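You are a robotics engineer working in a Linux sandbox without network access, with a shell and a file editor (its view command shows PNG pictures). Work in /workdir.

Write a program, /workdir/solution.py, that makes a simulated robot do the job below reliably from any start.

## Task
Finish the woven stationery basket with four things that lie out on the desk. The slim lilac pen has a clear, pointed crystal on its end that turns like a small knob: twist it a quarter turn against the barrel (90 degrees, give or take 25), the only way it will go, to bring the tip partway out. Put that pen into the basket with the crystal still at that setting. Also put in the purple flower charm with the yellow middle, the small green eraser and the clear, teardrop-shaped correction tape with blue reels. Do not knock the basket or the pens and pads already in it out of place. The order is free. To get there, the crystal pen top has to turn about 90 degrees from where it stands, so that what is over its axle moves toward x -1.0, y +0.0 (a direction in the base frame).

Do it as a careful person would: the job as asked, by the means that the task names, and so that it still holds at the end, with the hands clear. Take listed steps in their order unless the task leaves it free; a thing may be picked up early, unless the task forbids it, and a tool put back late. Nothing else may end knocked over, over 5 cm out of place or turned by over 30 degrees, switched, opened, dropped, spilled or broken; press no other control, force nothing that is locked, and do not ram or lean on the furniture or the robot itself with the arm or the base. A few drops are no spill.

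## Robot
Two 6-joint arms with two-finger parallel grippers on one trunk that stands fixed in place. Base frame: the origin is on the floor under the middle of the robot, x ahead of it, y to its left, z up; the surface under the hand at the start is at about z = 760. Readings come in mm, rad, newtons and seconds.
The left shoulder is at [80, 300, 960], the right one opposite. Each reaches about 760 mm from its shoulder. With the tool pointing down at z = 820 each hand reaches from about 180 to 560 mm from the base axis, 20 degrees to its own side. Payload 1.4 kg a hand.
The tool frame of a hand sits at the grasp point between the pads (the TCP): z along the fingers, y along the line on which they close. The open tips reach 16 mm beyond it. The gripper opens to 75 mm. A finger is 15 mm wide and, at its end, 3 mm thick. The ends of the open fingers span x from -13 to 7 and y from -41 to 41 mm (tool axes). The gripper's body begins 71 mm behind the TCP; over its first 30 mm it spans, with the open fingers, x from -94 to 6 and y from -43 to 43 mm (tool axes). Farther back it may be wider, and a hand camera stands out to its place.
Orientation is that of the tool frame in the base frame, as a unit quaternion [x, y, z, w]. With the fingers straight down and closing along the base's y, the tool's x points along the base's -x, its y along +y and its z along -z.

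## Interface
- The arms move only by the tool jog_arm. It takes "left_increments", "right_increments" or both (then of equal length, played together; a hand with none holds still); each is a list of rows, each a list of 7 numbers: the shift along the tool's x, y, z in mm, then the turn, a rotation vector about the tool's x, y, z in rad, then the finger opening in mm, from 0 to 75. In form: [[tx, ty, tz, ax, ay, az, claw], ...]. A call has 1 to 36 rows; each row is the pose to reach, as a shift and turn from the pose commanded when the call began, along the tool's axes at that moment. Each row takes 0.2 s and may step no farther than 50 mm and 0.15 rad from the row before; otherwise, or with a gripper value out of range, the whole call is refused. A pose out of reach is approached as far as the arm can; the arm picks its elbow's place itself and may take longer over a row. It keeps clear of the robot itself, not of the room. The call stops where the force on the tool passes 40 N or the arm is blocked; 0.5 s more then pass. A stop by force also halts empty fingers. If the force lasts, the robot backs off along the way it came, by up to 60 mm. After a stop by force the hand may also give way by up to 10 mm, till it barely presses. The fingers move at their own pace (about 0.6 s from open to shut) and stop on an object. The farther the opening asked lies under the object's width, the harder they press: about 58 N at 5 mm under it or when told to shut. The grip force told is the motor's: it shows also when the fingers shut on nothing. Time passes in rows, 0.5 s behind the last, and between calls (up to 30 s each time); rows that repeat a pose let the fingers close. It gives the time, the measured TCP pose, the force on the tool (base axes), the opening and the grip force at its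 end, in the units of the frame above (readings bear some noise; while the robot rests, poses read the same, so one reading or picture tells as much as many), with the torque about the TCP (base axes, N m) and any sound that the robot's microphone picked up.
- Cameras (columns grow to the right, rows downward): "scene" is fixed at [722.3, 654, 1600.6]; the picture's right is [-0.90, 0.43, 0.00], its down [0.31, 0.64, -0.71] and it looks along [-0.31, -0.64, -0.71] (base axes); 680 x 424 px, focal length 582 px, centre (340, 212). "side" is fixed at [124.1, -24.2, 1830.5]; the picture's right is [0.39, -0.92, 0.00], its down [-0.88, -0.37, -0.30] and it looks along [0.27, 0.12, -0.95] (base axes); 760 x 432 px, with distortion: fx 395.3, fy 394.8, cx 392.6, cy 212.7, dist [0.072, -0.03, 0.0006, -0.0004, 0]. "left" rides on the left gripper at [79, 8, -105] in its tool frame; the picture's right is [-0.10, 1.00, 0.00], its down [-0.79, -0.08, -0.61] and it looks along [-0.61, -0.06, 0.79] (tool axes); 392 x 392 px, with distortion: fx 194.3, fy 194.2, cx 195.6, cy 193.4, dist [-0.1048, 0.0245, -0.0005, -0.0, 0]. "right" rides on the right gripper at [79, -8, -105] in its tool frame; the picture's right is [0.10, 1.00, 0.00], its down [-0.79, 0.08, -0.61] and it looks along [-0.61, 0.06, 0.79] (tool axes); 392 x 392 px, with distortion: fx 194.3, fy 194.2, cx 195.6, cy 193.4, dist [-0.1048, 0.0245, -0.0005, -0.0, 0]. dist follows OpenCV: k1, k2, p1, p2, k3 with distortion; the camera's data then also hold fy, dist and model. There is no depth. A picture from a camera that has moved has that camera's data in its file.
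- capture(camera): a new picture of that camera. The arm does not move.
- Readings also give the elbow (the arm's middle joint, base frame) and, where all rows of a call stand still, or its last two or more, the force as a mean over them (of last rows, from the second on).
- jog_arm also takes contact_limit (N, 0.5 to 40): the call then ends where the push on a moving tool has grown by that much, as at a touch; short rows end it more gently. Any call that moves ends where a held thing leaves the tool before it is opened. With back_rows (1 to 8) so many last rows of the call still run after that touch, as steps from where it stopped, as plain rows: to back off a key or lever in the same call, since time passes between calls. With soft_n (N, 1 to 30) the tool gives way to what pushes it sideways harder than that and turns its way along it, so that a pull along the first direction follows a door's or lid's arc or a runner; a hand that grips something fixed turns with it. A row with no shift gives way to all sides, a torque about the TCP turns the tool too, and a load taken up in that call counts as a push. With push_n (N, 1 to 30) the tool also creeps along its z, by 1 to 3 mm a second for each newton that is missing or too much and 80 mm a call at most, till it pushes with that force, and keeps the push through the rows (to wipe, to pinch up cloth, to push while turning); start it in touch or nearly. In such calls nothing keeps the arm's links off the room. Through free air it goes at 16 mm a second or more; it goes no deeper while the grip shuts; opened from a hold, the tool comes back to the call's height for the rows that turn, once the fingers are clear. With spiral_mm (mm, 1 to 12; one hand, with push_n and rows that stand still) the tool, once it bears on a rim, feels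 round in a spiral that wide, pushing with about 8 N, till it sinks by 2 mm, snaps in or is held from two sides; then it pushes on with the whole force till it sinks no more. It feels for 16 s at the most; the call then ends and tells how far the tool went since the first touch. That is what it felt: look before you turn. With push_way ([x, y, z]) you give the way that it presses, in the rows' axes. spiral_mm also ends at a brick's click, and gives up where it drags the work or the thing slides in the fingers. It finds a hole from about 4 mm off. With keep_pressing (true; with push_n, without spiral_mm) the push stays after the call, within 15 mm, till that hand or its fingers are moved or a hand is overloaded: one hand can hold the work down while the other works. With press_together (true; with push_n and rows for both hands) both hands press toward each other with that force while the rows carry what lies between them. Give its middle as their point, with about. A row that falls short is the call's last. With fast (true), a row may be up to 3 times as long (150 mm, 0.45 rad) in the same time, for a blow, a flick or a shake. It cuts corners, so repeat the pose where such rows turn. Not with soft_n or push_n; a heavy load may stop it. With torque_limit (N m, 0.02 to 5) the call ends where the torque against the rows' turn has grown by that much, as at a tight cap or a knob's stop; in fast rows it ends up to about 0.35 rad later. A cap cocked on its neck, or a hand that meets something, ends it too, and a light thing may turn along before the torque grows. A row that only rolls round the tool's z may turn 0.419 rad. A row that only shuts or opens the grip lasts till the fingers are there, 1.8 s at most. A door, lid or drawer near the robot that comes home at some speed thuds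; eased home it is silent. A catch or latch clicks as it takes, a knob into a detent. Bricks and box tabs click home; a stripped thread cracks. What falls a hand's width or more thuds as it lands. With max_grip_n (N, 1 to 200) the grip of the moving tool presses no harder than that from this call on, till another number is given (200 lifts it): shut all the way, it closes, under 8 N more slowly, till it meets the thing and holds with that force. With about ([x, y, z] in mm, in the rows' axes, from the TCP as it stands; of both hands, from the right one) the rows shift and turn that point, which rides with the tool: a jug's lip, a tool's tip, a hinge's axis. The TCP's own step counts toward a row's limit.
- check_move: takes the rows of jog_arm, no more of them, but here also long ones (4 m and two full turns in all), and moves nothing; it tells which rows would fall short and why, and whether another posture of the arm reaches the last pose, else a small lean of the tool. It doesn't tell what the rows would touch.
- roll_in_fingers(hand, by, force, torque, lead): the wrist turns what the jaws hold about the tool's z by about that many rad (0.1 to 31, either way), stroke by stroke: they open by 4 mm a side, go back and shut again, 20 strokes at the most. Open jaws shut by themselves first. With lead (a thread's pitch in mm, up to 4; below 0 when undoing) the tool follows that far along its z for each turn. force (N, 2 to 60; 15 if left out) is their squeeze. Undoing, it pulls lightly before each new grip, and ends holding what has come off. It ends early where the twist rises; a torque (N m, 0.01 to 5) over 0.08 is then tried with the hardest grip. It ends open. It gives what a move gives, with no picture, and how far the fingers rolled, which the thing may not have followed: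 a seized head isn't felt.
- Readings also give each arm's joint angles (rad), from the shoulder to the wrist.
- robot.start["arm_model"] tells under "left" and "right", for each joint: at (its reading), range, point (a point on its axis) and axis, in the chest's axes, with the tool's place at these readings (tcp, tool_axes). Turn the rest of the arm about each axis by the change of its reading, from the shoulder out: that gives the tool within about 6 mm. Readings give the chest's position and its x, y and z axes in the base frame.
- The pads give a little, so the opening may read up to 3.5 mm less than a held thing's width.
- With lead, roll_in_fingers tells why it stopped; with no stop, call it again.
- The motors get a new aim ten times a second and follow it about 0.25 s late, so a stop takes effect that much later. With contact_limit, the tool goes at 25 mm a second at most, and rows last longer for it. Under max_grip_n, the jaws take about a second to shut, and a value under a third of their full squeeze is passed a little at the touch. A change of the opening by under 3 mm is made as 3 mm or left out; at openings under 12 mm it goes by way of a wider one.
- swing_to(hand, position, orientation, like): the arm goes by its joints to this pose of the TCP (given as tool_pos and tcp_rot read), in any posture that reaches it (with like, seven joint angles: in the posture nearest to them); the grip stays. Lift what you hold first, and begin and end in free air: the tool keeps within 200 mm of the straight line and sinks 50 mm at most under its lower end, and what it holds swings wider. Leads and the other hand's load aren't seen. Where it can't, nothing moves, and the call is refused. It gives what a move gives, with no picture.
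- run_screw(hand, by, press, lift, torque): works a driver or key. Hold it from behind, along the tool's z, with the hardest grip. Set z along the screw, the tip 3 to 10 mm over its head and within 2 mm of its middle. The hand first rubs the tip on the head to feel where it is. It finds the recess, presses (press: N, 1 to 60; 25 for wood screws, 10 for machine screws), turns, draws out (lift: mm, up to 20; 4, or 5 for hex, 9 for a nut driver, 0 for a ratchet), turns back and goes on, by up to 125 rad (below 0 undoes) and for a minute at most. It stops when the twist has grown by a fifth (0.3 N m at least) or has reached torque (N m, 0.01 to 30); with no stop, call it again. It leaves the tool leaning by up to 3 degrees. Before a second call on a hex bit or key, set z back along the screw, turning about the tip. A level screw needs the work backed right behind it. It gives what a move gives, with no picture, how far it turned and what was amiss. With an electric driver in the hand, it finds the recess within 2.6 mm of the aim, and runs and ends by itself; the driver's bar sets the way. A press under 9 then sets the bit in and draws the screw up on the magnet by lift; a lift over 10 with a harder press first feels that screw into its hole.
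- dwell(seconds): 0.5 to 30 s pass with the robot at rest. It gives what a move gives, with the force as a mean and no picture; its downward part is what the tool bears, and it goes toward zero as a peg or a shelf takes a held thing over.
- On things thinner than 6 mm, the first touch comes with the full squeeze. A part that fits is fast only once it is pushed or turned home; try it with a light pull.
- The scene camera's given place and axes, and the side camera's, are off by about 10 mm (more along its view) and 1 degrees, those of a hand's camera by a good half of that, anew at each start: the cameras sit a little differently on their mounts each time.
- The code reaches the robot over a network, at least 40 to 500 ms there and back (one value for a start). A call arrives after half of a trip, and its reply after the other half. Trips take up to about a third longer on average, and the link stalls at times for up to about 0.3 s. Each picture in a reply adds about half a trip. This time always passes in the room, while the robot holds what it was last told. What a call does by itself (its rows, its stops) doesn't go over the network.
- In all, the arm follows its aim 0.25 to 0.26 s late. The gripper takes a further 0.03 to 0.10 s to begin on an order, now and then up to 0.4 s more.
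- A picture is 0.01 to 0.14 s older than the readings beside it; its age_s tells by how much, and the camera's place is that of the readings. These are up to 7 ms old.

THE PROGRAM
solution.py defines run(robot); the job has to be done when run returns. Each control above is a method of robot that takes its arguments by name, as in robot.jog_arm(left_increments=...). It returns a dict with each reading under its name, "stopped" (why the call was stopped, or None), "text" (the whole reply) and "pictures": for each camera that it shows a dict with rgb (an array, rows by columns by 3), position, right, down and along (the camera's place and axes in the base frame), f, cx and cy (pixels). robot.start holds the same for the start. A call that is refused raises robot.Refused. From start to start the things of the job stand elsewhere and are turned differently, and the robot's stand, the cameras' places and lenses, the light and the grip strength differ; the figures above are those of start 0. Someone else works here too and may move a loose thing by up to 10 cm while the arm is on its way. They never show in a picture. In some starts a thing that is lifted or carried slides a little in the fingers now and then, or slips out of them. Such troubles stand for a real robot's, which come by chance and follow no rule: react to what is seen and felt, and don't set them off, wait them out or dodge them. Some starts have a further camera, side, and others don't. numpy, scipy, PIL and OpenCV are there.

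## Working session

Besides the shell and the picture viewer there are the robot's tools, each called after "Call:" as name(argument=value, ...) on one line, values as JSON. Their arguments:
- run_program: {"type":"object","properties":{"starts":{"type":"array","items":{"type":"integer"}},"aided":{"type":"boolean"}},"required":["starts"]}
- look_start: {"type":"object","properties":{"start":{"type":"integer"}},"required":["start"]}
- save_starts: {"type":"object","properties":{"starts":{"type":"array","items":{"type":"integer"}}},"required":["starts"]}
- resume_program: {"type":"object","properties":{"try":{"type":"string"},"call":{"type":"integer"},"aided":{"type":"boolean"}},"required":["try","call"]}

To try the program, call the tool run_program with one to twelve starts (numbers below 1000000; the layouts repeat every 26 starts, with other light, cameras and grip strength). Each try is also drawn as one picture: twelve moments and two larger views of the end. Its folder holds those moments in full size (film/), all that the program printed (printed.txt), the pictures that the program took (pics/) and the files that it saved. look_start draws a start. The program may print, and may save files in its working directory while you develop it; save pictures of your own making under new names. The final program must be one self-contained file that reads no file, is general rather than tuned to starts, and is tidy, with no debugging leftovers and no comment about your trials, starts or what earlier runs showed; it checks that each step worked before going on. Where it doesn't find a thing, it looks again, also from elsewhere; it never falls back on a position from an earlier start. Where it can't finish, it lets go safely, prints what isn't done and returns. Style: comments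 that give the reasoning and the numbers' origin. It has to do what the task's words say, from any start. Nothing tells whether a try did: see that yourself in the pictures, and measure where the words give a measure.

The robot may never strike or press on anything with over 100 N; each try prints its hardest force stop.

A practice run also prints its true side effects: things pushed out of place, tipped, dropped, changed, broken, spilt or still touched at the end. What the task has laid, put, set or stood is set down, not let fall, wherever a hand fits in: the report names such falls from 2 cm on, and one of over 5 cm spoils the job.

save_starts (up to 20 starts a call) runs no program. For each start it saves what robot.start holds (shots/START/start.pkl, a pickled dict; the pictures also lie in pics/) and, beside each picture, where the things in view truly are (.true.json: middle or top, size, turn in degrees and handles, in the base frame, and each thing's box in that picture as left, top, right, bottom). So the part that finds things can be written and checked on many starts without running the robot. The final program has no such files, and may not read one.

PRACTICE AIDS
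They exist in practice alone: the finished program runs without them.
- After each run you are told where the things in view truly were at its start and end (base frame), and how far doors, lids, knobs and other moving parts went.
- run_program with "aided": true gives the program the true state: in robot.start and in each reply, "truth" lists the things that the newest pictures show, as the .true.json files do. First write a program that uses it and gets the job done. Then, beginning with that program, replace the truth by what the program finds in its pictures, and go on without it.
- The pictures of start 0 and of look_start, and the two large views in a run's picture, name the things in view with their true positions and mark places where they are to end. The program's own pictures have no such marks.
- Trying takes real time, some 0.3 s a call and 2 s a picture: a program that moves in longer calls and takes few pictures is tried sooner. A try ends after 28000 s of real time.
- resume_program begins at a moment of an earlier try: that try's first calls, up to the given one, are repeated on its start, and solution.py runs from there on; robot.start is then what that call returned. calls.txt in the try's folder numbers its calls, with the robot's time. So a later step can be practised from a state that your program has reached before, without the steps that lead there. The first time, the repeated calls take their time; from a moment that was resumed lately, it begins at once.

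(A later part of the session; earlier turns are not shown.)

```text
truly, at the start (base frame, mm): lilac crystal pen middle [330.0, -23.0, 764.0], turned 0.0 degrees; crystal pen top middle [331.0, -111.0, 766.0], turned to 0.0 degrees (shut 0.0, open 180.0); woven basket middle [683.0, 45.0, 809.0], turned -90.0 degrees; flower charm middle [321.0, 352.0, 766.0], turned -52.0 degrees; marbled eraser middle [263.0, 235.0, 765.0], turned -118.0 degrees; correction tape middle [265.0, -267.0, 766.0], turned 66.0 degrees; correction tape supply reel middle [281.0, -274.0, 765.0], turned to -0.0 degrees (shut 0.0, open 360.0); correction tape takeup reel middle [264.0, -266.0, 765.0], turned to -0.0 degrees (shut 0.0, open 360.0); floral pocket mirror middle [541.0, 205.0, 765.0], turned -130.0 degrees; order pad middle [585.0, 390.0, 764.0], turned -86.0 degrees; grey floral bag clip lever middle [570.0, 118.0, 781.0], turned to -0.0 degrees (shut 0.0, open 20.0); grey floral bag clip middle [572.0, 120.0, 775.0], turned -55.0 degrees; lemon print bag clip lever middle [577.0, 82.0, 781.0], turned to -0.0 degrees (shut 0.0, open 20.0); pink flower magnet middle [638.0, 148.0, 783.0], turned -90.0 degrees; lemon print bag clip middle [580.0, 83.0, 775.0], turned -69.0 degrees; cream note card middle [540.0, 540.0, 761.0], turned -90.0 degrees
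truly, at the end (base frame, mm): lilac crystal pen middle [627.0, 3.0, 786.0], turned 136.0 degrees; crystal pen top middle [686.0, 67.0, 791.0], turned to 89.2 degrees (shut 0.0, open 180.0); woven basket middle [683.0, 45.0, 809.0], turned -90.0 degrees; flower charm middle [650.0, 73.0, 780.0], turned 5.0 degrees; marbled eraser middle [624.0, 11.0, 777.0], turned 0.0 degrees; correction tape middle [668.0, -8.0, 783.0], turned -142.0 degrees; order pad middle [585.0, 390.0, 764.0], turned -86.0 degrees; cream note card middle [540.0, 540.0, 761.0], turned -90.0 degrees; floral pocket mirror middle [541.0, 205.0, 765.0], turned -130.0 degrees; blue card offcut middle [610.0, -570.0, 760.0], turned -28.0 degrees; green note card middle [640.0, 540.0, 761.0], turned -90.0 degrees; paper flower middle [590.0, 635.0, 760.0], turned -80.0 degrees; grey floral bag clip lever middle [569.0, 118.0, 781.0], turned to -0.0 degrees (shut 0.0, open 20.0); box lid middle [570.0, -710.0, 857.0], turned -90.0 degrees; grey floral bag clip middle [571.0, 120.0, 775.0], turned -55.0 degrees; gift box middle [570.0, -710.0, 808.0], turned -90.0 degrees
truly, parts that move: crystal pen top turns from 0 (shut) to 180 (open) degrees: 0 at the start, 0 to 89.2 on the way, 89.2 at the end; correction tape supply reel turns from 0 (shut) to 360 (open) degrees: -0 at the start, -0 to -0 on the way, 0 at the end; correction tape takeup reel turns from 0 (shut) to 360 (open) degrees: -0 at the start, -0 to -0 on the way, 0 at the end; grey floral bag clip lever turns from 0 (shut) to 20 (open) degrees: -0 at the start, -0 to -0 on the way, -0 at the end; lemon print bag clip lever turns from 0 (shut) to 20 (open) degrees: -0 at the start, -0 to -0 on the way, -0 at the end; label maker power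 key slides from 0 (shut) to 2 (open) mm: -0 at the start, -0 to -0 on the way, -0 at the end; biscuit clip lever turns from 0 (shut) to 16 (open) degrees: -0 at the start, -0 to -0 on the way, -0 at the end; ink pad lid turns from 0 (shut) to 178 (open) degrees: -0 at the start, -0 to -0 on the way, -0 at the end

start 123: the program ran to its end; ended at 485 s after 276 calls; force stops 0; side effects: none; picture: runs/031_start123/film.png
truly, at the start (base frame, mm): lilac crystal pen middle [330.0, -73.0, 764.0], turned 0.0 degrees; crystal pen top middle [331.0, -161.0, 766.0], turned to 0.0 degrees (shut 0.0, open 180.0); woven basket middle [683.0, -5.0, 809.0], turned -90.0 degrees; flower charm middle [271.0, 204.0, 766.0], turned 175.0 degrees; marbled eraser middle [314.0, 143.0, 765.0], turned 94.0 degrees; correction tape middle [477.0, -384.0, 766.0], turned 143.0 degrees; correction tape supply reel middle [487.0, -370.0, 765.0], turned to -0.0 degrees (shut 0.0, open 360.0); correction tape takeup reel middle [476.0, -385.0, 765.0], turned to -0.0 degrees (shut 0.0, open 360.0); order pad middle [585.0, 340.0, 764.0], turned -86.0 degrees; floral pocket mirror middle [541.0, 155.0, 765.0], turned -130.0 degrees; cream note card middle [540.0, 490.0, 761.0], turned -90.0 degrees; grey floral bag clip lever middle [570.0, 68.0, 781.0], turned to -0.0 degrees (shut 0.0, open 20.0); long marker cap middle [571.0, -68.0, 775.0], turned 83.0 degrees; grey floral bag clip middle [572.0, 70.0, 775.0], turned -55.0 degrees; empty tape core middle [700.0, -300.0, 767.0], turned -90.0 degrees; pink flower magnet middle [638.0, 98.0, 783.0], turned -90.0 degrees
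truly, at the end (base frame, mm): lilac crystal pen middle [658.0, -96.0, 783.0], turned -173.0 degrees; crystal pen top middle [655.0, -9.0, 796.0], turned to 94.1 degrees (shut 0.0, open 180.0); woven basket middle [683.0, -5.0, 809.0], turned -90.0 degrees; flower charm middle [664.0, 2.0, 782.0], turned -116.0 degrees; marbled eraser middle [695.0, 6.0, 783.0], turned -25.0 degrees; correction tape middle [629.0, -32.0, 787.0], turned -146.0 degrees; cream note card middle [540.0, 490.0, 761.0], turned -90.0 degrees; order pad middle [585.0, 340.0, 764.0], turned -86.0 degrees; paper flower middle [590.0, 585.0, 760.0], turned -80.0 degrees; green note card middle [640.0, 490.0, 761.0], turned -90.0 degrees; floral pocket mirror middle [541.0, 155.0, 765.0], turned -130.0 degrees; ink pad lid middle [534.0, 680.0, 775.0], turned to -0.0 degrees (shut 0.0, open 178.0); ink pad middle [534.0, 680.0, 767.0], turned -90.0 degrees; blue card offcut middle [610.0, -620.0, 760.0], turned -28.0 degrees; empty tape core middle [700.0, -300.0, 767.0], turned -90.0 degrees; label maker power key middle [737.0, -442.0, 801.0], slid to -0.0 (shut 0.0, open 2.0)
truly, parts that move: crystal pen top turns from 0 (shut) to 180 (open) degrees: 0 at the start, 0 to 94.1 on the way, 94.1 at the end; correction tape supply reel turns from 0 (shut) to 360 (open) degrees: -0 at the start, -0 to -0 on the way, -0 at the end; correction tape takeup reel turns from 0 (shut) to 360 (open) degrees: -0 at the start, -0 to -0 on the way, -0 at the end; grey floral bag clip lever turns from 0 (shut) to 20 (open) degrees: -0 at the start, -0 to -0 on the way, -0 at the end; ink pad lid turns from 0 (shut) to 178 (open) degrees: -0 at the start, -0 to -0 on the way, -0 at the end; lemon print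 bag clip lever turns from 0 (shut) to 20 (open) degrees: -0 at the start, -0 to -0 on the way, -0 at the end; biscuit clip lever turns from 0 (shut) to 16 (open) degrees: -0 at the start, -0 to -0 on the way, -0 at the end; label maker power key slides from 0 (shut) to 2 (open) mm: -0 at the start, -0 to -0 on the way, -0 at the end

start 124: the program ran to its end; ended at 436 s after 260 calls; force stops 0; side effects: none; picture: runs/031_start124/film.png
truly, at the start (base frame, mm): lilac crystal pen middle [330.0, -123.0, 764.0], turned 0.0 degrees; crystal pen top middle [331.0, -211.0, 766.0], turned to 0.0 degrees (shut 0.0, open 180.0); woven basket middle [683.0, -55.0, 809.0], turned -90.0 degrees; flower charm middle [338.0, 153.0, 766.0], turned 9.0 degrees; marbled eraser middle [439.0, 116.0, 765.0], turned 167.0 degrees; correction tape middle [382.0, -496.0, 766.0], turned 139.0 degrees; correction tape supply reel middle [393.0, -483.0, 765.0], turned to -0.0 degrees (shut 0.0, open 360.0); order pad middle [585.0, 290.0, 764.0], turned -86.0 degrees; correction tape takeup reel middle [381.0, -497.0, 765.0], turned to -0.0 degrees (shut 0.0, open 360.0); cream note card middle [540.0, 440.0, 761.0], turned -90.0 degrees; floral pocket mirror middle [541.0, 105.0, 765.0], turned -130.0 degrees; long marker cap middle [571.0, -118.0, 775.0], turned 83.0 degrees; green note card middle [640.0, 440.0, 761.0], turned -90.0 degrees; white pencil middle [625.0, -113.0, 774.0], turned 83.0 degrees; black twin marker middle [636.0, -126.0, 775.0], turned 83.0 degrees; flower sticky note pad middle [684.0, -188.0, 772.0], turned -90.0 degrees
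truly, at the end (base frame, mm): lilac crystal pen middle [708.0, -127.0, 785.0], turned -12.0 degrees; crystal pen top middle [724.0, -41.0, 789.0], turned to 93.5 degrees (shut 0.0, open 180.0); woven basket middle [683.0, -55.0, 809.0], turned -90.0 degrees; flower charm middle [678.0, -92.0, 780.0], turned 60.0 degrees; marbled eraser middle [642.0, -86.0, 780.0], turned -10.0 degrees; correction tape middle [680.0, -31.0, 781.0], turned 55.0 degrees; cream note card middle [540.0, 440.0, 761.0], turned -90.0 degrees; order pad middle [585.0, 290.0, 764.0], turned -86.0 degrees; paper flower middle [590.0, 535.0, 760.0], turned -80.0 degrees; ink pad lid middle [534.0, 630.0, 775.0], turned to -0.0 degrees (shut 0.0, open 178.0); ink pad middle [534.0, 630.0, 767.0], turned -90.0 degrees; green note card middle [640.0, 440.0, 761.0], turned -90.0 degrees; floral pocket mirror middle [541.0, 105.0, 765.0], turned -130.0 degrees; long marker cap middle [571.0, -118.0, 775.0], turned 83.0 degrees; empty tape core middle [700.0, -350.0, 767.0], turned -90.0 degrees; blue card offcut middle [610.0, -670.0, 760.0], turned -28.0 degrees
truly, parts that move: crystal pen top turns from 0 (shut) to 180 (open) degrees: 0 at the start, 0 to 93.5 on the way, 93.5 at the end; correction tape supply reel turns from 0 (shut) to 360 (open) degrees: -0 at the start, -0 to -0 on the way, 0 at the end; correction tape takeup reel turns from 0 (shut) to 360 (open) degrees: -0 at the start, -0 to -0 on the way, -0 at the end; ink pad lid turns from 0 (shut) to 178 (open) degrees: -0 at the start, -0 to -0 on the way, -0 at the end; grey floral bag clip lever turns from 0 (shut) to 20 (open) degrees: -0 at the start, -0 to -0 on the way, -0 at the end; lemon print bag clip lever turns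 from 0 (shut) to 20 (open) degrees: -0 at the start, -0 to -0 on the way, -0 at the end; biscuit clip lever turns from 0 (shut) to 16 (open) degrees: -0 at the start, -0 to -0 on the way, -0 at the end; tie-dye memo pad cover turns from 0 (shut) to 190 (open) degrees: -0 at the start, -0 to -0 on the way, -0 at the end

start 125: the program ran to its end; ended at 428 s after 247 calls; force stops 0; side effects: none; picture: runs/031_start125/film.png
truly, at the start (base frame, mm): lilac crystal pen middle [280.0, -123.0, 764.0], turned 0.0 degrees; crystal pen top middle [281.0, -211.0, 766.0], turned to 0.0 degrees (shut 0.0, open 180.0); woven basket middle [633.0, -55.0, 809.0], turned -90.0 degrees; flower charm middle [250.0, 112.0, 766.0], turned 2.0 degrees; marbled eraser middle [378.0, 151.0, 765.0], turned -13.0 degrees; correction tape middle [387.0, -287.0, 766.0], turned -146.0 degrees; correction tape takeup reel middle [388.0, -289.0, 765.0], turned to -0.0 degrees (shut 0.0, open 360.0); correction tape supply reel middle [378.0, -273.0, 765.0], turned to -0.0 degrees (shut 0.0, open 360.0); order pad middle [535.0, 290.0, 764.0], turned -86.0 degrees; cream note card middle [490.0, 440.0, 761.0], turned -90.0 degrees; long marker cap middle [521.0, -118.0, 775.0], turned 83.0 degrees; floral pocket mirror middle [491.0, 105.0, 765.0], turned -130.0 degrees; green note card middle [590.0, 440.0, 761.0], turned -90.0 degrees; white pencil middle [575.0, -113.0, 774.0], turned 83.0 degrees; black twin marker middle [586.0, -126.0, 775.0], turned 83.0 degrees; flower sticky note pad middle [634.0, -188.0, 772.0], turned -90.0 degrees
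truly, at the end (base frame, mm): lilac crystal pen middle [651.0, -115.0, 784.0], turned -143.0 degrees; crystal pen top middle [652.0, -28.0, 781.0], turned to 92.0 degrees (shut 0.0, open 180.0); woven basket middle [633.0, -55.0, 809.0], turned -90.0 degrees; flower charm middle [621.0, -35.0, 776.0], turned -30.0 degrees; marbled eraser middle [587.0, -52.0, 781.0], turned 172.0 degrees; correction tape middle [625.0, -70.0, 788.0], turned -158.0 degrees; cream note card middle [490.0, 440.0, 761.0], turned -90.0 degrees; order pad middle [535.0, 290.0, 764.0], turned -86.0 degrees; paper flower middle [540.0, 535.0, 760.0], turned -80.0 degrees; green note card middle [590.0, 440.0, 761.0], turned -90.0 degrees; ink pad lid middle [484.0, 630.0, 775.0], turned to -0.0 degrees (shut 0.0, open 178.0); ink pad middle [484.0, 630.0, 767.0], turned -90.0 degrees; empty tape core middle [650.0, -350.0, 767.0], turned -90.0 degrees; floral pocket mirror middle [491.0, 105.0, 765.0], turned -130.0 degrees; long marker cap middle [525.0, -118.0, 775.0], turned 83.0 degrees; label maker power key middle [687.0, -492.0, 801.0], slid to -0.0 (shut 0.0, open 2.0)
truly, parts that move: crystal pen top turns from 0 (shut) to 180 (open) degrees: 0 at the start, 0 to 92 on the way, 92 at the end; correction tape takeup reel turns from 0 (shut) to 360 (open) degrees: -0 at the start, -0 to -0 on the way, -0 at the end; correction tape supply reel turns from 0 (shut) to 360 (open) degrees: -0 at the start, -0 to -0 on the way, -0 at the end; ink pad lid turns from 0 (shut) to 178 (open) degrees: -0 at the start, -0 to -0 on the way, -0 at the end; blue pocket notebook cover turns from 0 (shut) to 175 (open) degrees: -0 at the start, -0 to -0 on the way, -0 at the end; grey floral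 bag clip lever turns from 0 (shut) to 20 (open) degrees: -0 at the start, -0 to -0 on the way, -0 at the end; lemon print bag clip lever turns from 0 (shut) to 20 (open) degrees: -0 at the start, -0 to -0 on the way, -0 at the end; biscuit clip lever turns from 0 (shut) to 16 (open) degrees: -0 at the start, -0 to -0 on the way, -0 at the end

start 126: the program ran to its end; ended at 511 s after 282 calls; force stops 0; side effects: none; picture: runs/031_start126/film.png
truly, at the start (base frame, mm): lilac crystal pen middle [380.0, -73.0, 764.0], turned 0.0 degrees; crystal pen top middle [381.0, -161.0, 766.0], turned to 0.0 degrees (shut 0.0, open 180.0); woven basket middle [733.0, -5.0, 809.0], turned -90.0 degrees; flower charm middle [372.0, 41.0, 766.0], turned 18.0 degrees; marbled eraser middle [371.0, 227.0, 765.0], turned 7.0 degrees; correction tape middle [452.0, -236.0, 766.0], turned -48.0 degrees; correction tape supply reel middle [440.0, -247.0, 765.0], turned to -0.0 degrees (shut 0.0, open 360.0); correction tape takeup reel middle [454.0, -235.0, 765.0], turned to -0.0 degrees (shut 0.0, open 360.0); floral pocket mirror middle [591.0, 155.0, 765.0], turned -130.0 degrees; order pad middle [635.0, 340.0, 764.0], turned -86.0 degrees; cream note card middle [590.0, 490.0, 761.0], turned -90.0 degrees; long marker cap middle [621.0, -68.0, 775.0], turned 83.0 degrees; grey floral bag clip lever middle [620.0, 68.0, 781.0], turned to -0.0 degrees (shut 0.0, open 20.0); grey floral bag clip middle [622.0, 70.0, 775.0], turned -55.0 degrees; empty tape core middle [750.0, -300.0, 767.0], turned -90.0 degrees; lemon print bag clip lever middle [627.0, 32.0, 781.0], turned to -0.0 degrees (shut 0.0, open 20.0)
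truly, at the end (base frame, mm): lilac crystal pen middle [653.0, -40.0, 777.0], turned 36.0 degrees; crystal pen top middle [725.0, -88.0, 786.0], turned to 85.4 degrees (shut 0.0, open 180.0); woven basket middle [733.0, -5.0, 809.0], turned -90.0 degrees; flower charm middle [706.0, -48.0, 778.0], turned 70.0 degrees; marbled eraser middle [700.0, -19.0, 789.0], turned 152.0 degrees; correction tape middle [766.0, -16.0, 781.0], turned 62.0 degrees; cream note card middle [590.0, 490.0, 761.0], turned -90.0 degrees; order pad middle [635.0, 340.0, 764.0], turned -86.0 degrees; floral pocket mirror middle [591.0, 155.0, 765.0], turned -130.0 degrees; blue card offcut middle [660.0, -620.0, 760.0], turned -28.0 degrees; long marker cap middle [620.0, -81.0, 775.0], turned 88.0 degrees
truly, parts that move: crystal pen top turns from 0 (shut) to 180 (open) degrees: 0 at the start, 0 to 85.4 on the way, 85.4 at the end; correction tape supply reel turns from 0 (shut) to 360 (open) degrees: -0 at the start, -0 to 0.3 on the way, 0.3 at the end; correction tape takeup reel turns from 0 (shut) to 360 (open) degrees: -0 at the start, -0 to -0 on the way, -0 at the end; grey floral bag clip lever turns from 0 (shut) to 20 (open) degrees: -0 at the start, -0 to -0 on the way, -0 at the end; lemon print bag clip lever turns from 0 (shut) to 20 (open) degrees: -0 at the start, -0 to -0 on the way, -0 at the end; ink pad lid turns from 0 (shut) to 178 (open) degrees: -0 at the start, -0 to -0 on the way, -0 at the end; tie-dye memo pad cover turns from 0 (shut) to 190 (open) degrees: -0 at the start, -0 to -0 on the way, -0 at the end; biscuit clip lever turns from 0 (shut) to 16 (open) degrees: -0 at the start, -0 to -0 on the way, -0 at the end

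start 127: the program ran to its end; ended at 604 s after 295 calls; force stops 0; side effects: none; picture: runs/031_start127/film.png
truly, at the start (base frame, mm): lilac crystal pen middle [330.0, -123.0, 764.0], turned 0.0 degrees; crystal pen top middle [331.0, -211.0, 766.0], turned to 0.0 degrees (shut 0.0, open 180.0); woven basket middle [683.0, -55.0, 809.0], turned -90.0 degrees; flower charm middle [240.0, 87.0, 766.0], turned -106.0 degrees; marbled eraser middle [264.0, 225.0, 765.0], turned -107.0 degrees; correction tape middle [518.0, -344.0, 766.0], turned -149.0 degrees; correction tape supply reel middle [509.0, -330.0, 765.0], turned to -0.0 degrees (shut 0.0, open 360.0); correction tape takeup reel middle [518.0, -346.0, 765.0], turned to -0.0 degrees (shut 0.0, open 360.0); order pad middle [585.0, 290.0, 764.0], turned -86.0 degrees; cream note card middle [540.0, 440.0, 761.0], turned -90.0 degrees; floral pocket mirror middle [541.0, 105.0, 765.0], turned -130.0 degrees; long marker cap middle [571.0, -118.0, 775.0], turned 83.0 degrees; green note card middle [640.0, 440.0, 761.0], turned -90.0 degrees; white pencil middle [625.0, -113.0, 774.0], turned 83.0 degrees; black twin marker middle [636.0, -126.0, 775.0], turned 83.0 degrees; flower sticky note pad middle [684.0, -188.0, 772.0], turned -90.0 degrees
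truly, at the end (base frame, mm): lilac crystal pen middle [705.0, -38.0, 785.0], turned 8.0 degrees; crystal pen top middle [718.0, -125.0, 785.0], turned to 94.3 degrees (shut 0.0, open 180.0); woven basket middle [683.0, -55.0, 809.0], turned -90.0 degrees; flower charm middle [640.0, -41.0, 782.0], turned -151.0 degrees; marbled eraser middle [651.0, -113.0, 783.0], turned -21.0 degrees; correction tape middle [698.0, -37.0, 775.0], turned -159.0 degrees; cream note card middle [540.0, 440.0, 761.0], turned -90.0 degrees; order pad middle [585.0, 290.0, 764.0], turned -86.0 degrees; paper flower middle [590.0, 535.0, 760.0], turned -80.0 degrees; ink pad lid middle [534.0, 630.0, 775.0], turned to -0.0 degrees (shut 0.0, open 178.0); ink pad middle [534.0, 630.0, 767.0], turned -90.0 degrees; green note card middle [640.0, 440.0, 761.0], turned -90.0 degrees; long marker cap middle [571.0, -118.0, 775.0], turned 83.0 degrees; floral pocket mirror middle [541.0, 105.0, 765.0], turned -130.0 degrees; empty tape core middle [700.0, -350.0, 767.0], turned -90.0 degrees; blue card offcut middle [610.0, -670.0, 760.0], turned -28.0 degrees
truly, parts that move: crystal pen top turns from 0 (shut) to 180 (open) degrees: 0 at the start, 0 to 94.3 on the way, 94.3 at the end; correction tape supply reel turns from 0 (shut) to 360 (open) degrees: -0 at the start, -0.8 to -0 on the way, -0.7 at the end; correction tape takeup reel turns from 0 (shut) to 360 (open) degrees: -0 at the start, -0.1 to -0 on the way, -0.1 at the end; ink pad lid turns from 0 (shut) to 178 (open) degrees: -0 at the start, -0 to -0 on the way, -0 at the end; grey floral bag clip lever turns from 0 (shut) to 20 (open) degrees: -0 at the start, -0 to -0 on the way, -0 at the end; lemon print bag clip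 lever turns from 0 (shut) to 20 (open) degrees: -0 at the start, -0 to -0 on the way, -0 at the end; biscuit clip lever turns from 0 (shut) to 16 (open) degrees: -0 at the start, -0 to -0 on the way, -0 at the end; label maker power key slides from 0 (shut) to 2 (open) mm: -0 at the start, -0 to -0 on the way, -0 at the end
```

```bash
cd /workdir && ls && ls dev && wc -l dev/p*.py && cat dev/p1_base.py
```

```text
__pycache__
dev
dev_bak1
dev_bak2
dev_bak3
dev_bak4
pics
runs
shots
solution.py
start0
view
base.py
build.sh
collect.py
common.py
core0.py
ev.py
final_v1.py
final_v2.py
fingers.pkl
joff.pkl
kin.py
lg.py
p1_base.py
p2_see.py
p3_arm.py
p4_job.py
place_opt.py
place_opt2.py
probe_grip.py
see.py
shift.pkl
shim.py
sub.py
t1.py
t10.py
t11.py
t12.py
t13.py
t14.py
t15.py
t16.py
t17.py
t18.py
t19.py
t2.py
t20.py
t21.py
t22.py
t23.py
t24.py
t25.py
t26.py
t27.py
t28.py
t29.py
t3.py
t30.py
t31.py
t32.py
t33.py
t4.py
t40.py
t41.py
t42.py
t43.py
t44.py
t45.py
t46.py
t47.py
t5.py
t6.py
t7.py
t8.py
t9.py
  129 dev/p1_base.py
  229 dev/p2_see.py
  185 dev/p3_arm.py
  433 dev/p4_job.py
   58 dev/place_opt.py
   27 dev/place_opt2.py
   20 dev/probe_grip.py
 1081 total
"""Put the pen, the charm, the eraser and the correction tape into the basket.

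Each thing is found with a hand camera, picked from the desk and set down on
the basket's contents. On the way one hand holds the pen by its barrel while
the other turns the crystal. Units are mm, rad and N, in the base frame.
"""
from collections import namedtuple
from contextlib import suppress
from itertools import product

import cv2
import numpy as np
from scipy import ndimage
from scipy.spatial.transform import Rotation

UP = np.array([0.0, 0.0, 1.0])
DESK = 760.0
TIPS = 16.0  # the fingertips reach this far beyond the TCP

# The basket as measured in pictures: a round wall, pens and pads lying in its
# front half, and tall pads standing at its back.
RIM_RADIUS, RIM_Z = 193.0, 828.0  # where the wall is widest
FOOT_RADIUS = 165.0
CONTENTS_Z = 778.0
# The bag clips, the magnets and the biscuit clip in it are light and easily
# turned: their places from the basket's middle, and how far to keep from them.
TRINKETS = (((-100, 50), 48), ((-47, 95), 55), ((22, -135), 30))

# The pen, in mm from its tip. Only the barrel stays still when the crystal turns.
PEN_GRIP, BARREL_END, LILAC_END, CRYSTAL_AT, PEN_LENGTH = 42.0, 81.0, 128.0, 150.0, 162.0
PEN_VIEW = 58.0  # with the fingers over this point, the whole pen is in the picture

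# width: across the grip. opening: of the fingers around it. squeeze: N.
# ends: how far it reaches along its axis from the grip. ways: how many grips,
# evenly spaced round the vertical, are alike. offset: of the grip along the
# axis, from the point that the hand aims at. lean: the fingers' greatest, in degrees.
Thing = namedtuple("Thing", "width opening squeeze ends ways offset lean")
THINGS = {
    "charm": Thing(45.0, 69.0, 25.0, (-24.0, 24.0), 10, 0.0, 40),
    "tape": Thing(30.0, 56.0, 25.0, (-16.0, 52.0), 2, 0.0, 40),
    "eraser": Thing(25.0, 50.0, 20.0, (-20.0, 20.0), 2, 0.0, 40),
    # The pen goes last, so that nothing set down after it pushes at the crystal.
    # Its thin barrel needs a hard grip to bear the twist.
    "pen": Thing(6.5, 34.0, 60.0, (-PEN_GRIP, PEN_LENGTH - PEN_GRIP), 2, PEN_GRIP - PEN_VIEW, 0),
}

# misfit: the relative error of the patch's size against the thing's.
Sighting = namedtuple("Sighting", "misfit point axis")
CLEAR, LIKELY = 0.2, 0.3  # misfits that end a search, and that are worth a closer look

# Heights of the fingertips over the desk, for a first look and for aiming. The
# things are 12 mm high at most.
HIGH_HOVER, LOW_HOVER = 85.0, 22.0

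QUARTER_TURN = np.pi / 2
TURN_SLACK = np.radians(12)  # half of what the task allows
SLIDE = 25.0  # how far a thing may slide along the leaning fingers when they open
SHUT = 2.0  # a smaller opening means that the fingers are empty
ATTEMPTS = 6


class Trouble(Exception):
    """A step did not work; the hands have to be freed and the step redone."""


# ---------------------------------------------------------------- geometry

def unit(v):
    return v / np.linalg.norm(v, axis=-1, keepdims=True)


def turn(axis, angle):
    return Rotation.from_rotvec(np.multiply.outer(angle, unit(axis))).as_matrix()


def frame(z, x):
    """The tool orientation with its fingers along z and its x nearest to x."""
    x = unit(x - z * np.dot(x, z))
    return np.column_stack([x, np.cross(z, x), z])


def steps(half, step):
    return np.arange(-half, half + step / 2, step)


def hand_points(opening):
    """Points on the outside of a gripper, in its tool frame, from its data and pictures."""
    finger = [(2, 3, 16), (6, 7, -10), (-20, 7, -10), (6, 16, -31), (-35, 16, -31),
              *((x, 26, -55) for x in (4, -30, -65)), (-94, 24, -65)]
    fingers = [(x, side * (opening / 2 + y), z) for x, y, z in finger for side in (1, -1)]
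    body = product((6, -27, -60, -94), (-43, 0, 43), (-71, -86, -101))
    motor = [(-44 + 31 * np.cos(a), 31 * np.sin(a), z)
             for a in np.radians(range(0, 360, 45)) for z in range(-115, -210, -18)]
    camera = product((30, 63, 95), (-24, 24), (-92, -121))
    return np.array([*fingers, *body, *motor, *camera], float)


class Basket:
    """The basket's place, and with it all that the hands have to keep clear of."""

    def __init__(self, middle):
        self.middle = middle
        # Place, radius and height of what stands out over the flat contents.
        self.heaps = [(place, reach, 20) for place, reach in TRINKETS]

    def ground(self, points):
        """The height of what lies under each point."""
        x, y = points[..., 0], points[..., 1]
        dx, dy = x - self.middle[0], y - self.middle[1]
        radius = np.hypot(dx, dy)
        # The rim, 840 high at radius 175, is 10 mm thicker here for the arms' errors.
        height = np.interp(radius, [125, 138, 146, 158, 192, 204, 212, 225],
                           [CONTENTS_Z, 826, 842, 851, 851, 842, 826, DESK])
        # The standing pads: a steep slope behind the middle, earlier on the left.
        pads = 3 * np.maximum(dx - 25, np.minimum(dx + 15, dy - 65))
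        height = np.maximum(height, np.where((radius < 240) & (pads > 0), CONTENTS_Z + pads, DESK))
        for place, reach, rise in self.heaps:
            near = np.hypot(dx - place[0], dy - place[1]) < reach
            height = np.maximum(height, np.where(near, CONTENTS_Z + rise, DESK))
        # The robot: the beam, with its front at x = 165, and the shoulders on it.
        height = np.maximum(height, np.interp(x, [175, 198], [865, DESK]))
        return np.where(np.hypot(x - 80, np.abs(y) - 300) < 70, 1000, height)

    def clearance(self, p, R, hull):
        """How far the hull could sink from each pose before it meets something."""
        points = p[..., None, :] + hull @ np.swapaxes(R, -1, -2)
        return (points[..., 2] - self.ground(points)).min(-1)
```

```bash
cd /workdir && cat dev/p3_arm.py
```

```text
# ------------------------------------------------------------------ moving

class Arm:
    """One arm with its gripper and camera.

    Moves are planned in joint angles: azimuth, lift, elbow bend, and the
    wrist's pitch, yaw and roll. jog_arm takes steps from the last command, so
    the command is tracked here as `aim` (where the arm should be) plus `trim`
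    (what is added to make up for friction and sag).
    """

    # The ranges of arm_model in these angles. The elbow is kept bent, since in
    # a straight arm the joints' friction reads as a great force and stops it.
    LOW = np.array([-2.0, -1.5, 0.3, -1.296, -1.536, -2.059])
    HIGH = np.array([2.0, 2.0, 2.80, 1.776, 1.536, 2.059])

    def __init__(self, robot, side):
        self.robot, self.side = robot, side
        self.sign = 1 if side == "left" else -1
        model = robot.start["arm_model"][side]
        point, tool = np.array(model["point"]), np.array(model["tool_axes"])
        wrist = point[6] + tool[2] * np.dot(point[5] - point[6], tool[2])
        self.shoulder = np.array([*point[0, :2], point[1, 2]]) + robot.start["chest position"]
        self.offset = np.linalg.norm((point[1] - point[0])[:2])
        self.links = np.linalg.norm(np.diff([*point[[1, 3, 4]], wrist], axis=0), axis=1)
        self.tcp = tool @ (model["tcp"] - wrist)
        self.opening = 75.0
        self.held = None  # the name of what it holds
        self.load = np.zeros((0, 3))  # points from that thing's tail to its head, in the tool frame
        self.grasp = None  # the tool pose of the latest grasp planned for it
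        self.tried = []  # those of its earlier attempts
        self.camera_shift = np.zeros(3)
        self.home = self.stance(0.35 * self.sign, 290, 940, 0)  # out of the other arm's way
        self.read(robot.start)
        self.sync()

    def joints(self, p, R):
        """The joint angles for tool poses."""
        x, z = R[..., 0], R[..., 2]
        wrist = p - R @ self.tcp - self.shoulder
        azimuth = np.arctan2(wrist[..., 1], wrist[..., 0])
        out = np.stack([np.cos(azimuth), np.sin(azimuth), 0 * azimuth], -1)
        yaw = np.arcsin(np.clip(np.sum(z * np.cross(UP, out), -1), -1, 1))
        pitch = np.arctan2(np.sum(z * out, -1), z[..., 2] + 0 * azimuth) % (2 * np.pi)
        x0 = np.cos(pitch)[..., None] * out - np.sin(pitch)[..., None] * UP
        roll = np.arctan2(np.sum(np.cross(x0, x) * z, -1), np.sum(x0 * x, -1))
        a, b, c = self.links
        r = np.hypot(wrist[..., 0], wrist[..., 1]) - self.offset - c * np.sin(pitch)
        h = wrist[..., 2] - c * np.cos(pitch)
        # Out of reach, the bend comes out as 0, which is outside its range.
        bend = np.arccos(np.clip((r * r + h * h - a * a - b * b) / (2 * a * b), -1, 1))
        lift = np.arctan2(r, h) - np.arctan2(b * np.sin(bend), a + b * np.cos(bend))
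        return np.stack([azimuth, lift, bend, pitch - lift - bend, yaw, roll], -1)

    def pose(self, q):
        """The tool poses for joint angles."""
        out = np.stack([np.cos(q[..., 0]), np.sin(q[..., 0]), 0 * q[..., 0]], -1)
        angles = np.cumsum(q[..., 1:4], -1)[..., None]
        along = np.sin(angles) * out[..., None, :] + np.cos(angles) * UP
        wrist = self.shoulder + self.offset * out + self.links @ along
        yaw, roll, side = q[..., 4:5], q[..., 5:6], np.cross(UP, out)
        z = np.cos(yaw) * along[..., 2, :] + np.sin(yaw) * side
        x0 = np.cross(side, along[..., 2, :])
        x = np.cos(roll) * x0 + np.sin(roll) * np.cross(z, x0)
        R = np.stack([x, np.cross(z, x), z], -1)
        return wrist + R @ self.tcp, R

    def slack(self, q):
        """The least angle between a joint and the end of its range."""
        return np.minimum(q - self.LOW, self.HIGH - q).min(-1)

    def bearing(self, p):
        return np.arctan2(p[1] - self.shoulder[1], p[0] - self.shoulder[0])

    def stance(self, azimuth, radius, z, tilt):
        """Joints for a TCP so placed about the shoulder, the fingers leaning outward."""
        p = np.r_[self.shoulder[:2] + radius * np.array([np.cos(azimuth), np.sin(azimuth)]), z]
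        return self.joints(p, Rotation.from_euler("ZY", [azimuth, np.pi - tilt]).as_matrix())

    def read(self, reply):
        self.p = np.array(reply[self.side + "_tool_pos"])
        self.R = Rotation.from_quat(reply[self.side + "_tcp_rot"]).as_matrix()
        self.q = self.joints(self.p, self.R)
        self.width = reply[self.side + "_grip_width"]

    def sync(self):
        """Make the command known again, by commanding the pose that is read."""
        self.aim, self.trim = self.q, np.zeros(6)
        quaternion = Rotation.from_matrix(self.R).as_quat().tolist()
        with suppress(self.robot.Refused):  # the reading is near enough to get away by
            self.read(self.robot.swing_to(hand=self.side, position=self.p.tolist(),
                                          orientation=quaternion))

    def send(self, commands, **options):
        """Play joint angles as rows of jog_arm, and check after each call that all is well."""
        last = self.aim + self.trim
        for rows in np.array_split(commands, int(np.ceil(len(commands) / 30))):
            (p0, R0), (p, R) = self.pose(last), self.pose(rows)
            increments = np.column_stack([(p - p0) @ R0, Rotation.from_matrix(R0.T @ R).as_rotvec(),
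                                          np.full(len(rows), self.opening)]).tolist()
            reply = self.robot.jog_arm(**{self.side + "_increments": increments}, **options)
            self.read(reply)
            if reply["stopped"]:
                raise Trouble(reply["stopped"])
            if self.held and self.width < SHUT:
                raise Trouble(f"the {self.held} has slipped out of the fingers")
            if "out of reach" in reply["text"]:
                raise Trouble(f"the {self.side} arm falls short")
            last = rows[-1]

    def follow(self, path, trim=None, step=25.0):
        """Go through joint angles, `step` mm or a like turn to the row, and come to rest."""
        if self.slack(path[-1]) < 0:
            raise Trouble(f"a pose is out of the {self.side} arm's reach")
        trim = self.trim if trim is None else trim
        path = np.vstack([self.aim, path]) + np.linspace(self.trim, trim, len(path) + 1)
        path[1:] = np.clip(path[1:], self.LOW, self.HIGH)
        p, R = self.pose(path)
        turns = Rotation.from_matrix(R[:-1].transpose(0, 2, 1) @ R[1:]).magnitude()
        # At 250 mm to the rad, a row turns by 0.1 rad at most of the 0.15 allowed.
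        way = np.maximum(np.linalg.norm(np.diff(p, axis=0), axis=1), 250 * turns)
        rows = np.r_[0, np.cumsum(way / step + 1e-9)]
        at = np.r_[np.linspace(0, rows[-1], int(rows[-1]) + 2)[1:], rows[-1]]
        commands = np.column_stack([np.interp(at, rows, angles) for angles in path.T])
        self.send(commands)
        self.aim, self.trim = commands[-1] - trim, trim

    def slide(self, p, R=None, step=15.0):
        """Move the TCP along a straight line."""
        p0, R0 = self.pose(self.aim)
        share = np.linspace(0, 1, 21)[1:, None]
        spin = Rotation.from_matrix(R0.T @ (R0 if R is None else R)).as_rotvec()
        orientations = R0 @ Rotation.from_rotvec(share * spin).as_matrix()
        self.follow(self.joints(p0 + share * (p - p0), orientations), step=step)

    def shift(self, by, step=15.0):
        self.slide(self.pose(self.aim)[0] + by, step=step)

    def settle(self):
        """Add to the command what friction and sag keep the joints short of the aim."""
        for _ in range(3):
            if np.linalg.norm(self.p - self.pose(self.aim)[0]) < 1.5:
                break
            self.follow(self.aim[None], np.clip(self.trim + 0.8 * (self.aim - self.q), -0.05, 0.05))

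    def stay(self, rows, **options):
        self.send(np.array([self.aim + self.trim] * rows), **options)

    def grip(self, opening, squeeze=200.0):
        self.opening = float(np.clip(opening, 0, 75))
        self.stay(6, max_grip_n=squeeze)  # the jaws take about a second

    def release(self, opening):
        self.held, self.load = None, np.zeros((0, 3))
        self.grip(opening)

    def touch_down(self):
        """Creep straight down until the tool bears lightly on something."""
        # In free air a call sinks it by about a 25th of its distance from the shoulder.
        least = np.linalg.norm((self.p - self.shoulder)[:2]) / 40
        for _ in range(6):
            before = self.p[2]
            self.stay(12, push_n=2.0, push_way=(-UP @ self.R).tolist())
            if before - self.p[2] < least:
                break
        self.aim = self.q

    def back_off(self):
        """Draw the fingers straight back, up to 70 mm, as far as the joints allow."""
        p, R = self.pose(self.aim)
        path = self.joints(p - np.outer(range(5, 71, 5), R[:, 2]), R)
        path = path[np.cumprod(self.slack(path) > 0) > 0]
        if len(path):
            self.follow(path, step=15)

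    def hull(self):
        return np.vstack([hand_points(self.width), self.load])

    def picture(self):
        return self.robot.capture(camera=self.side)["pictures"][self.side]

    def look(self):
        return View(self.picture(), self.camera_shift)
```

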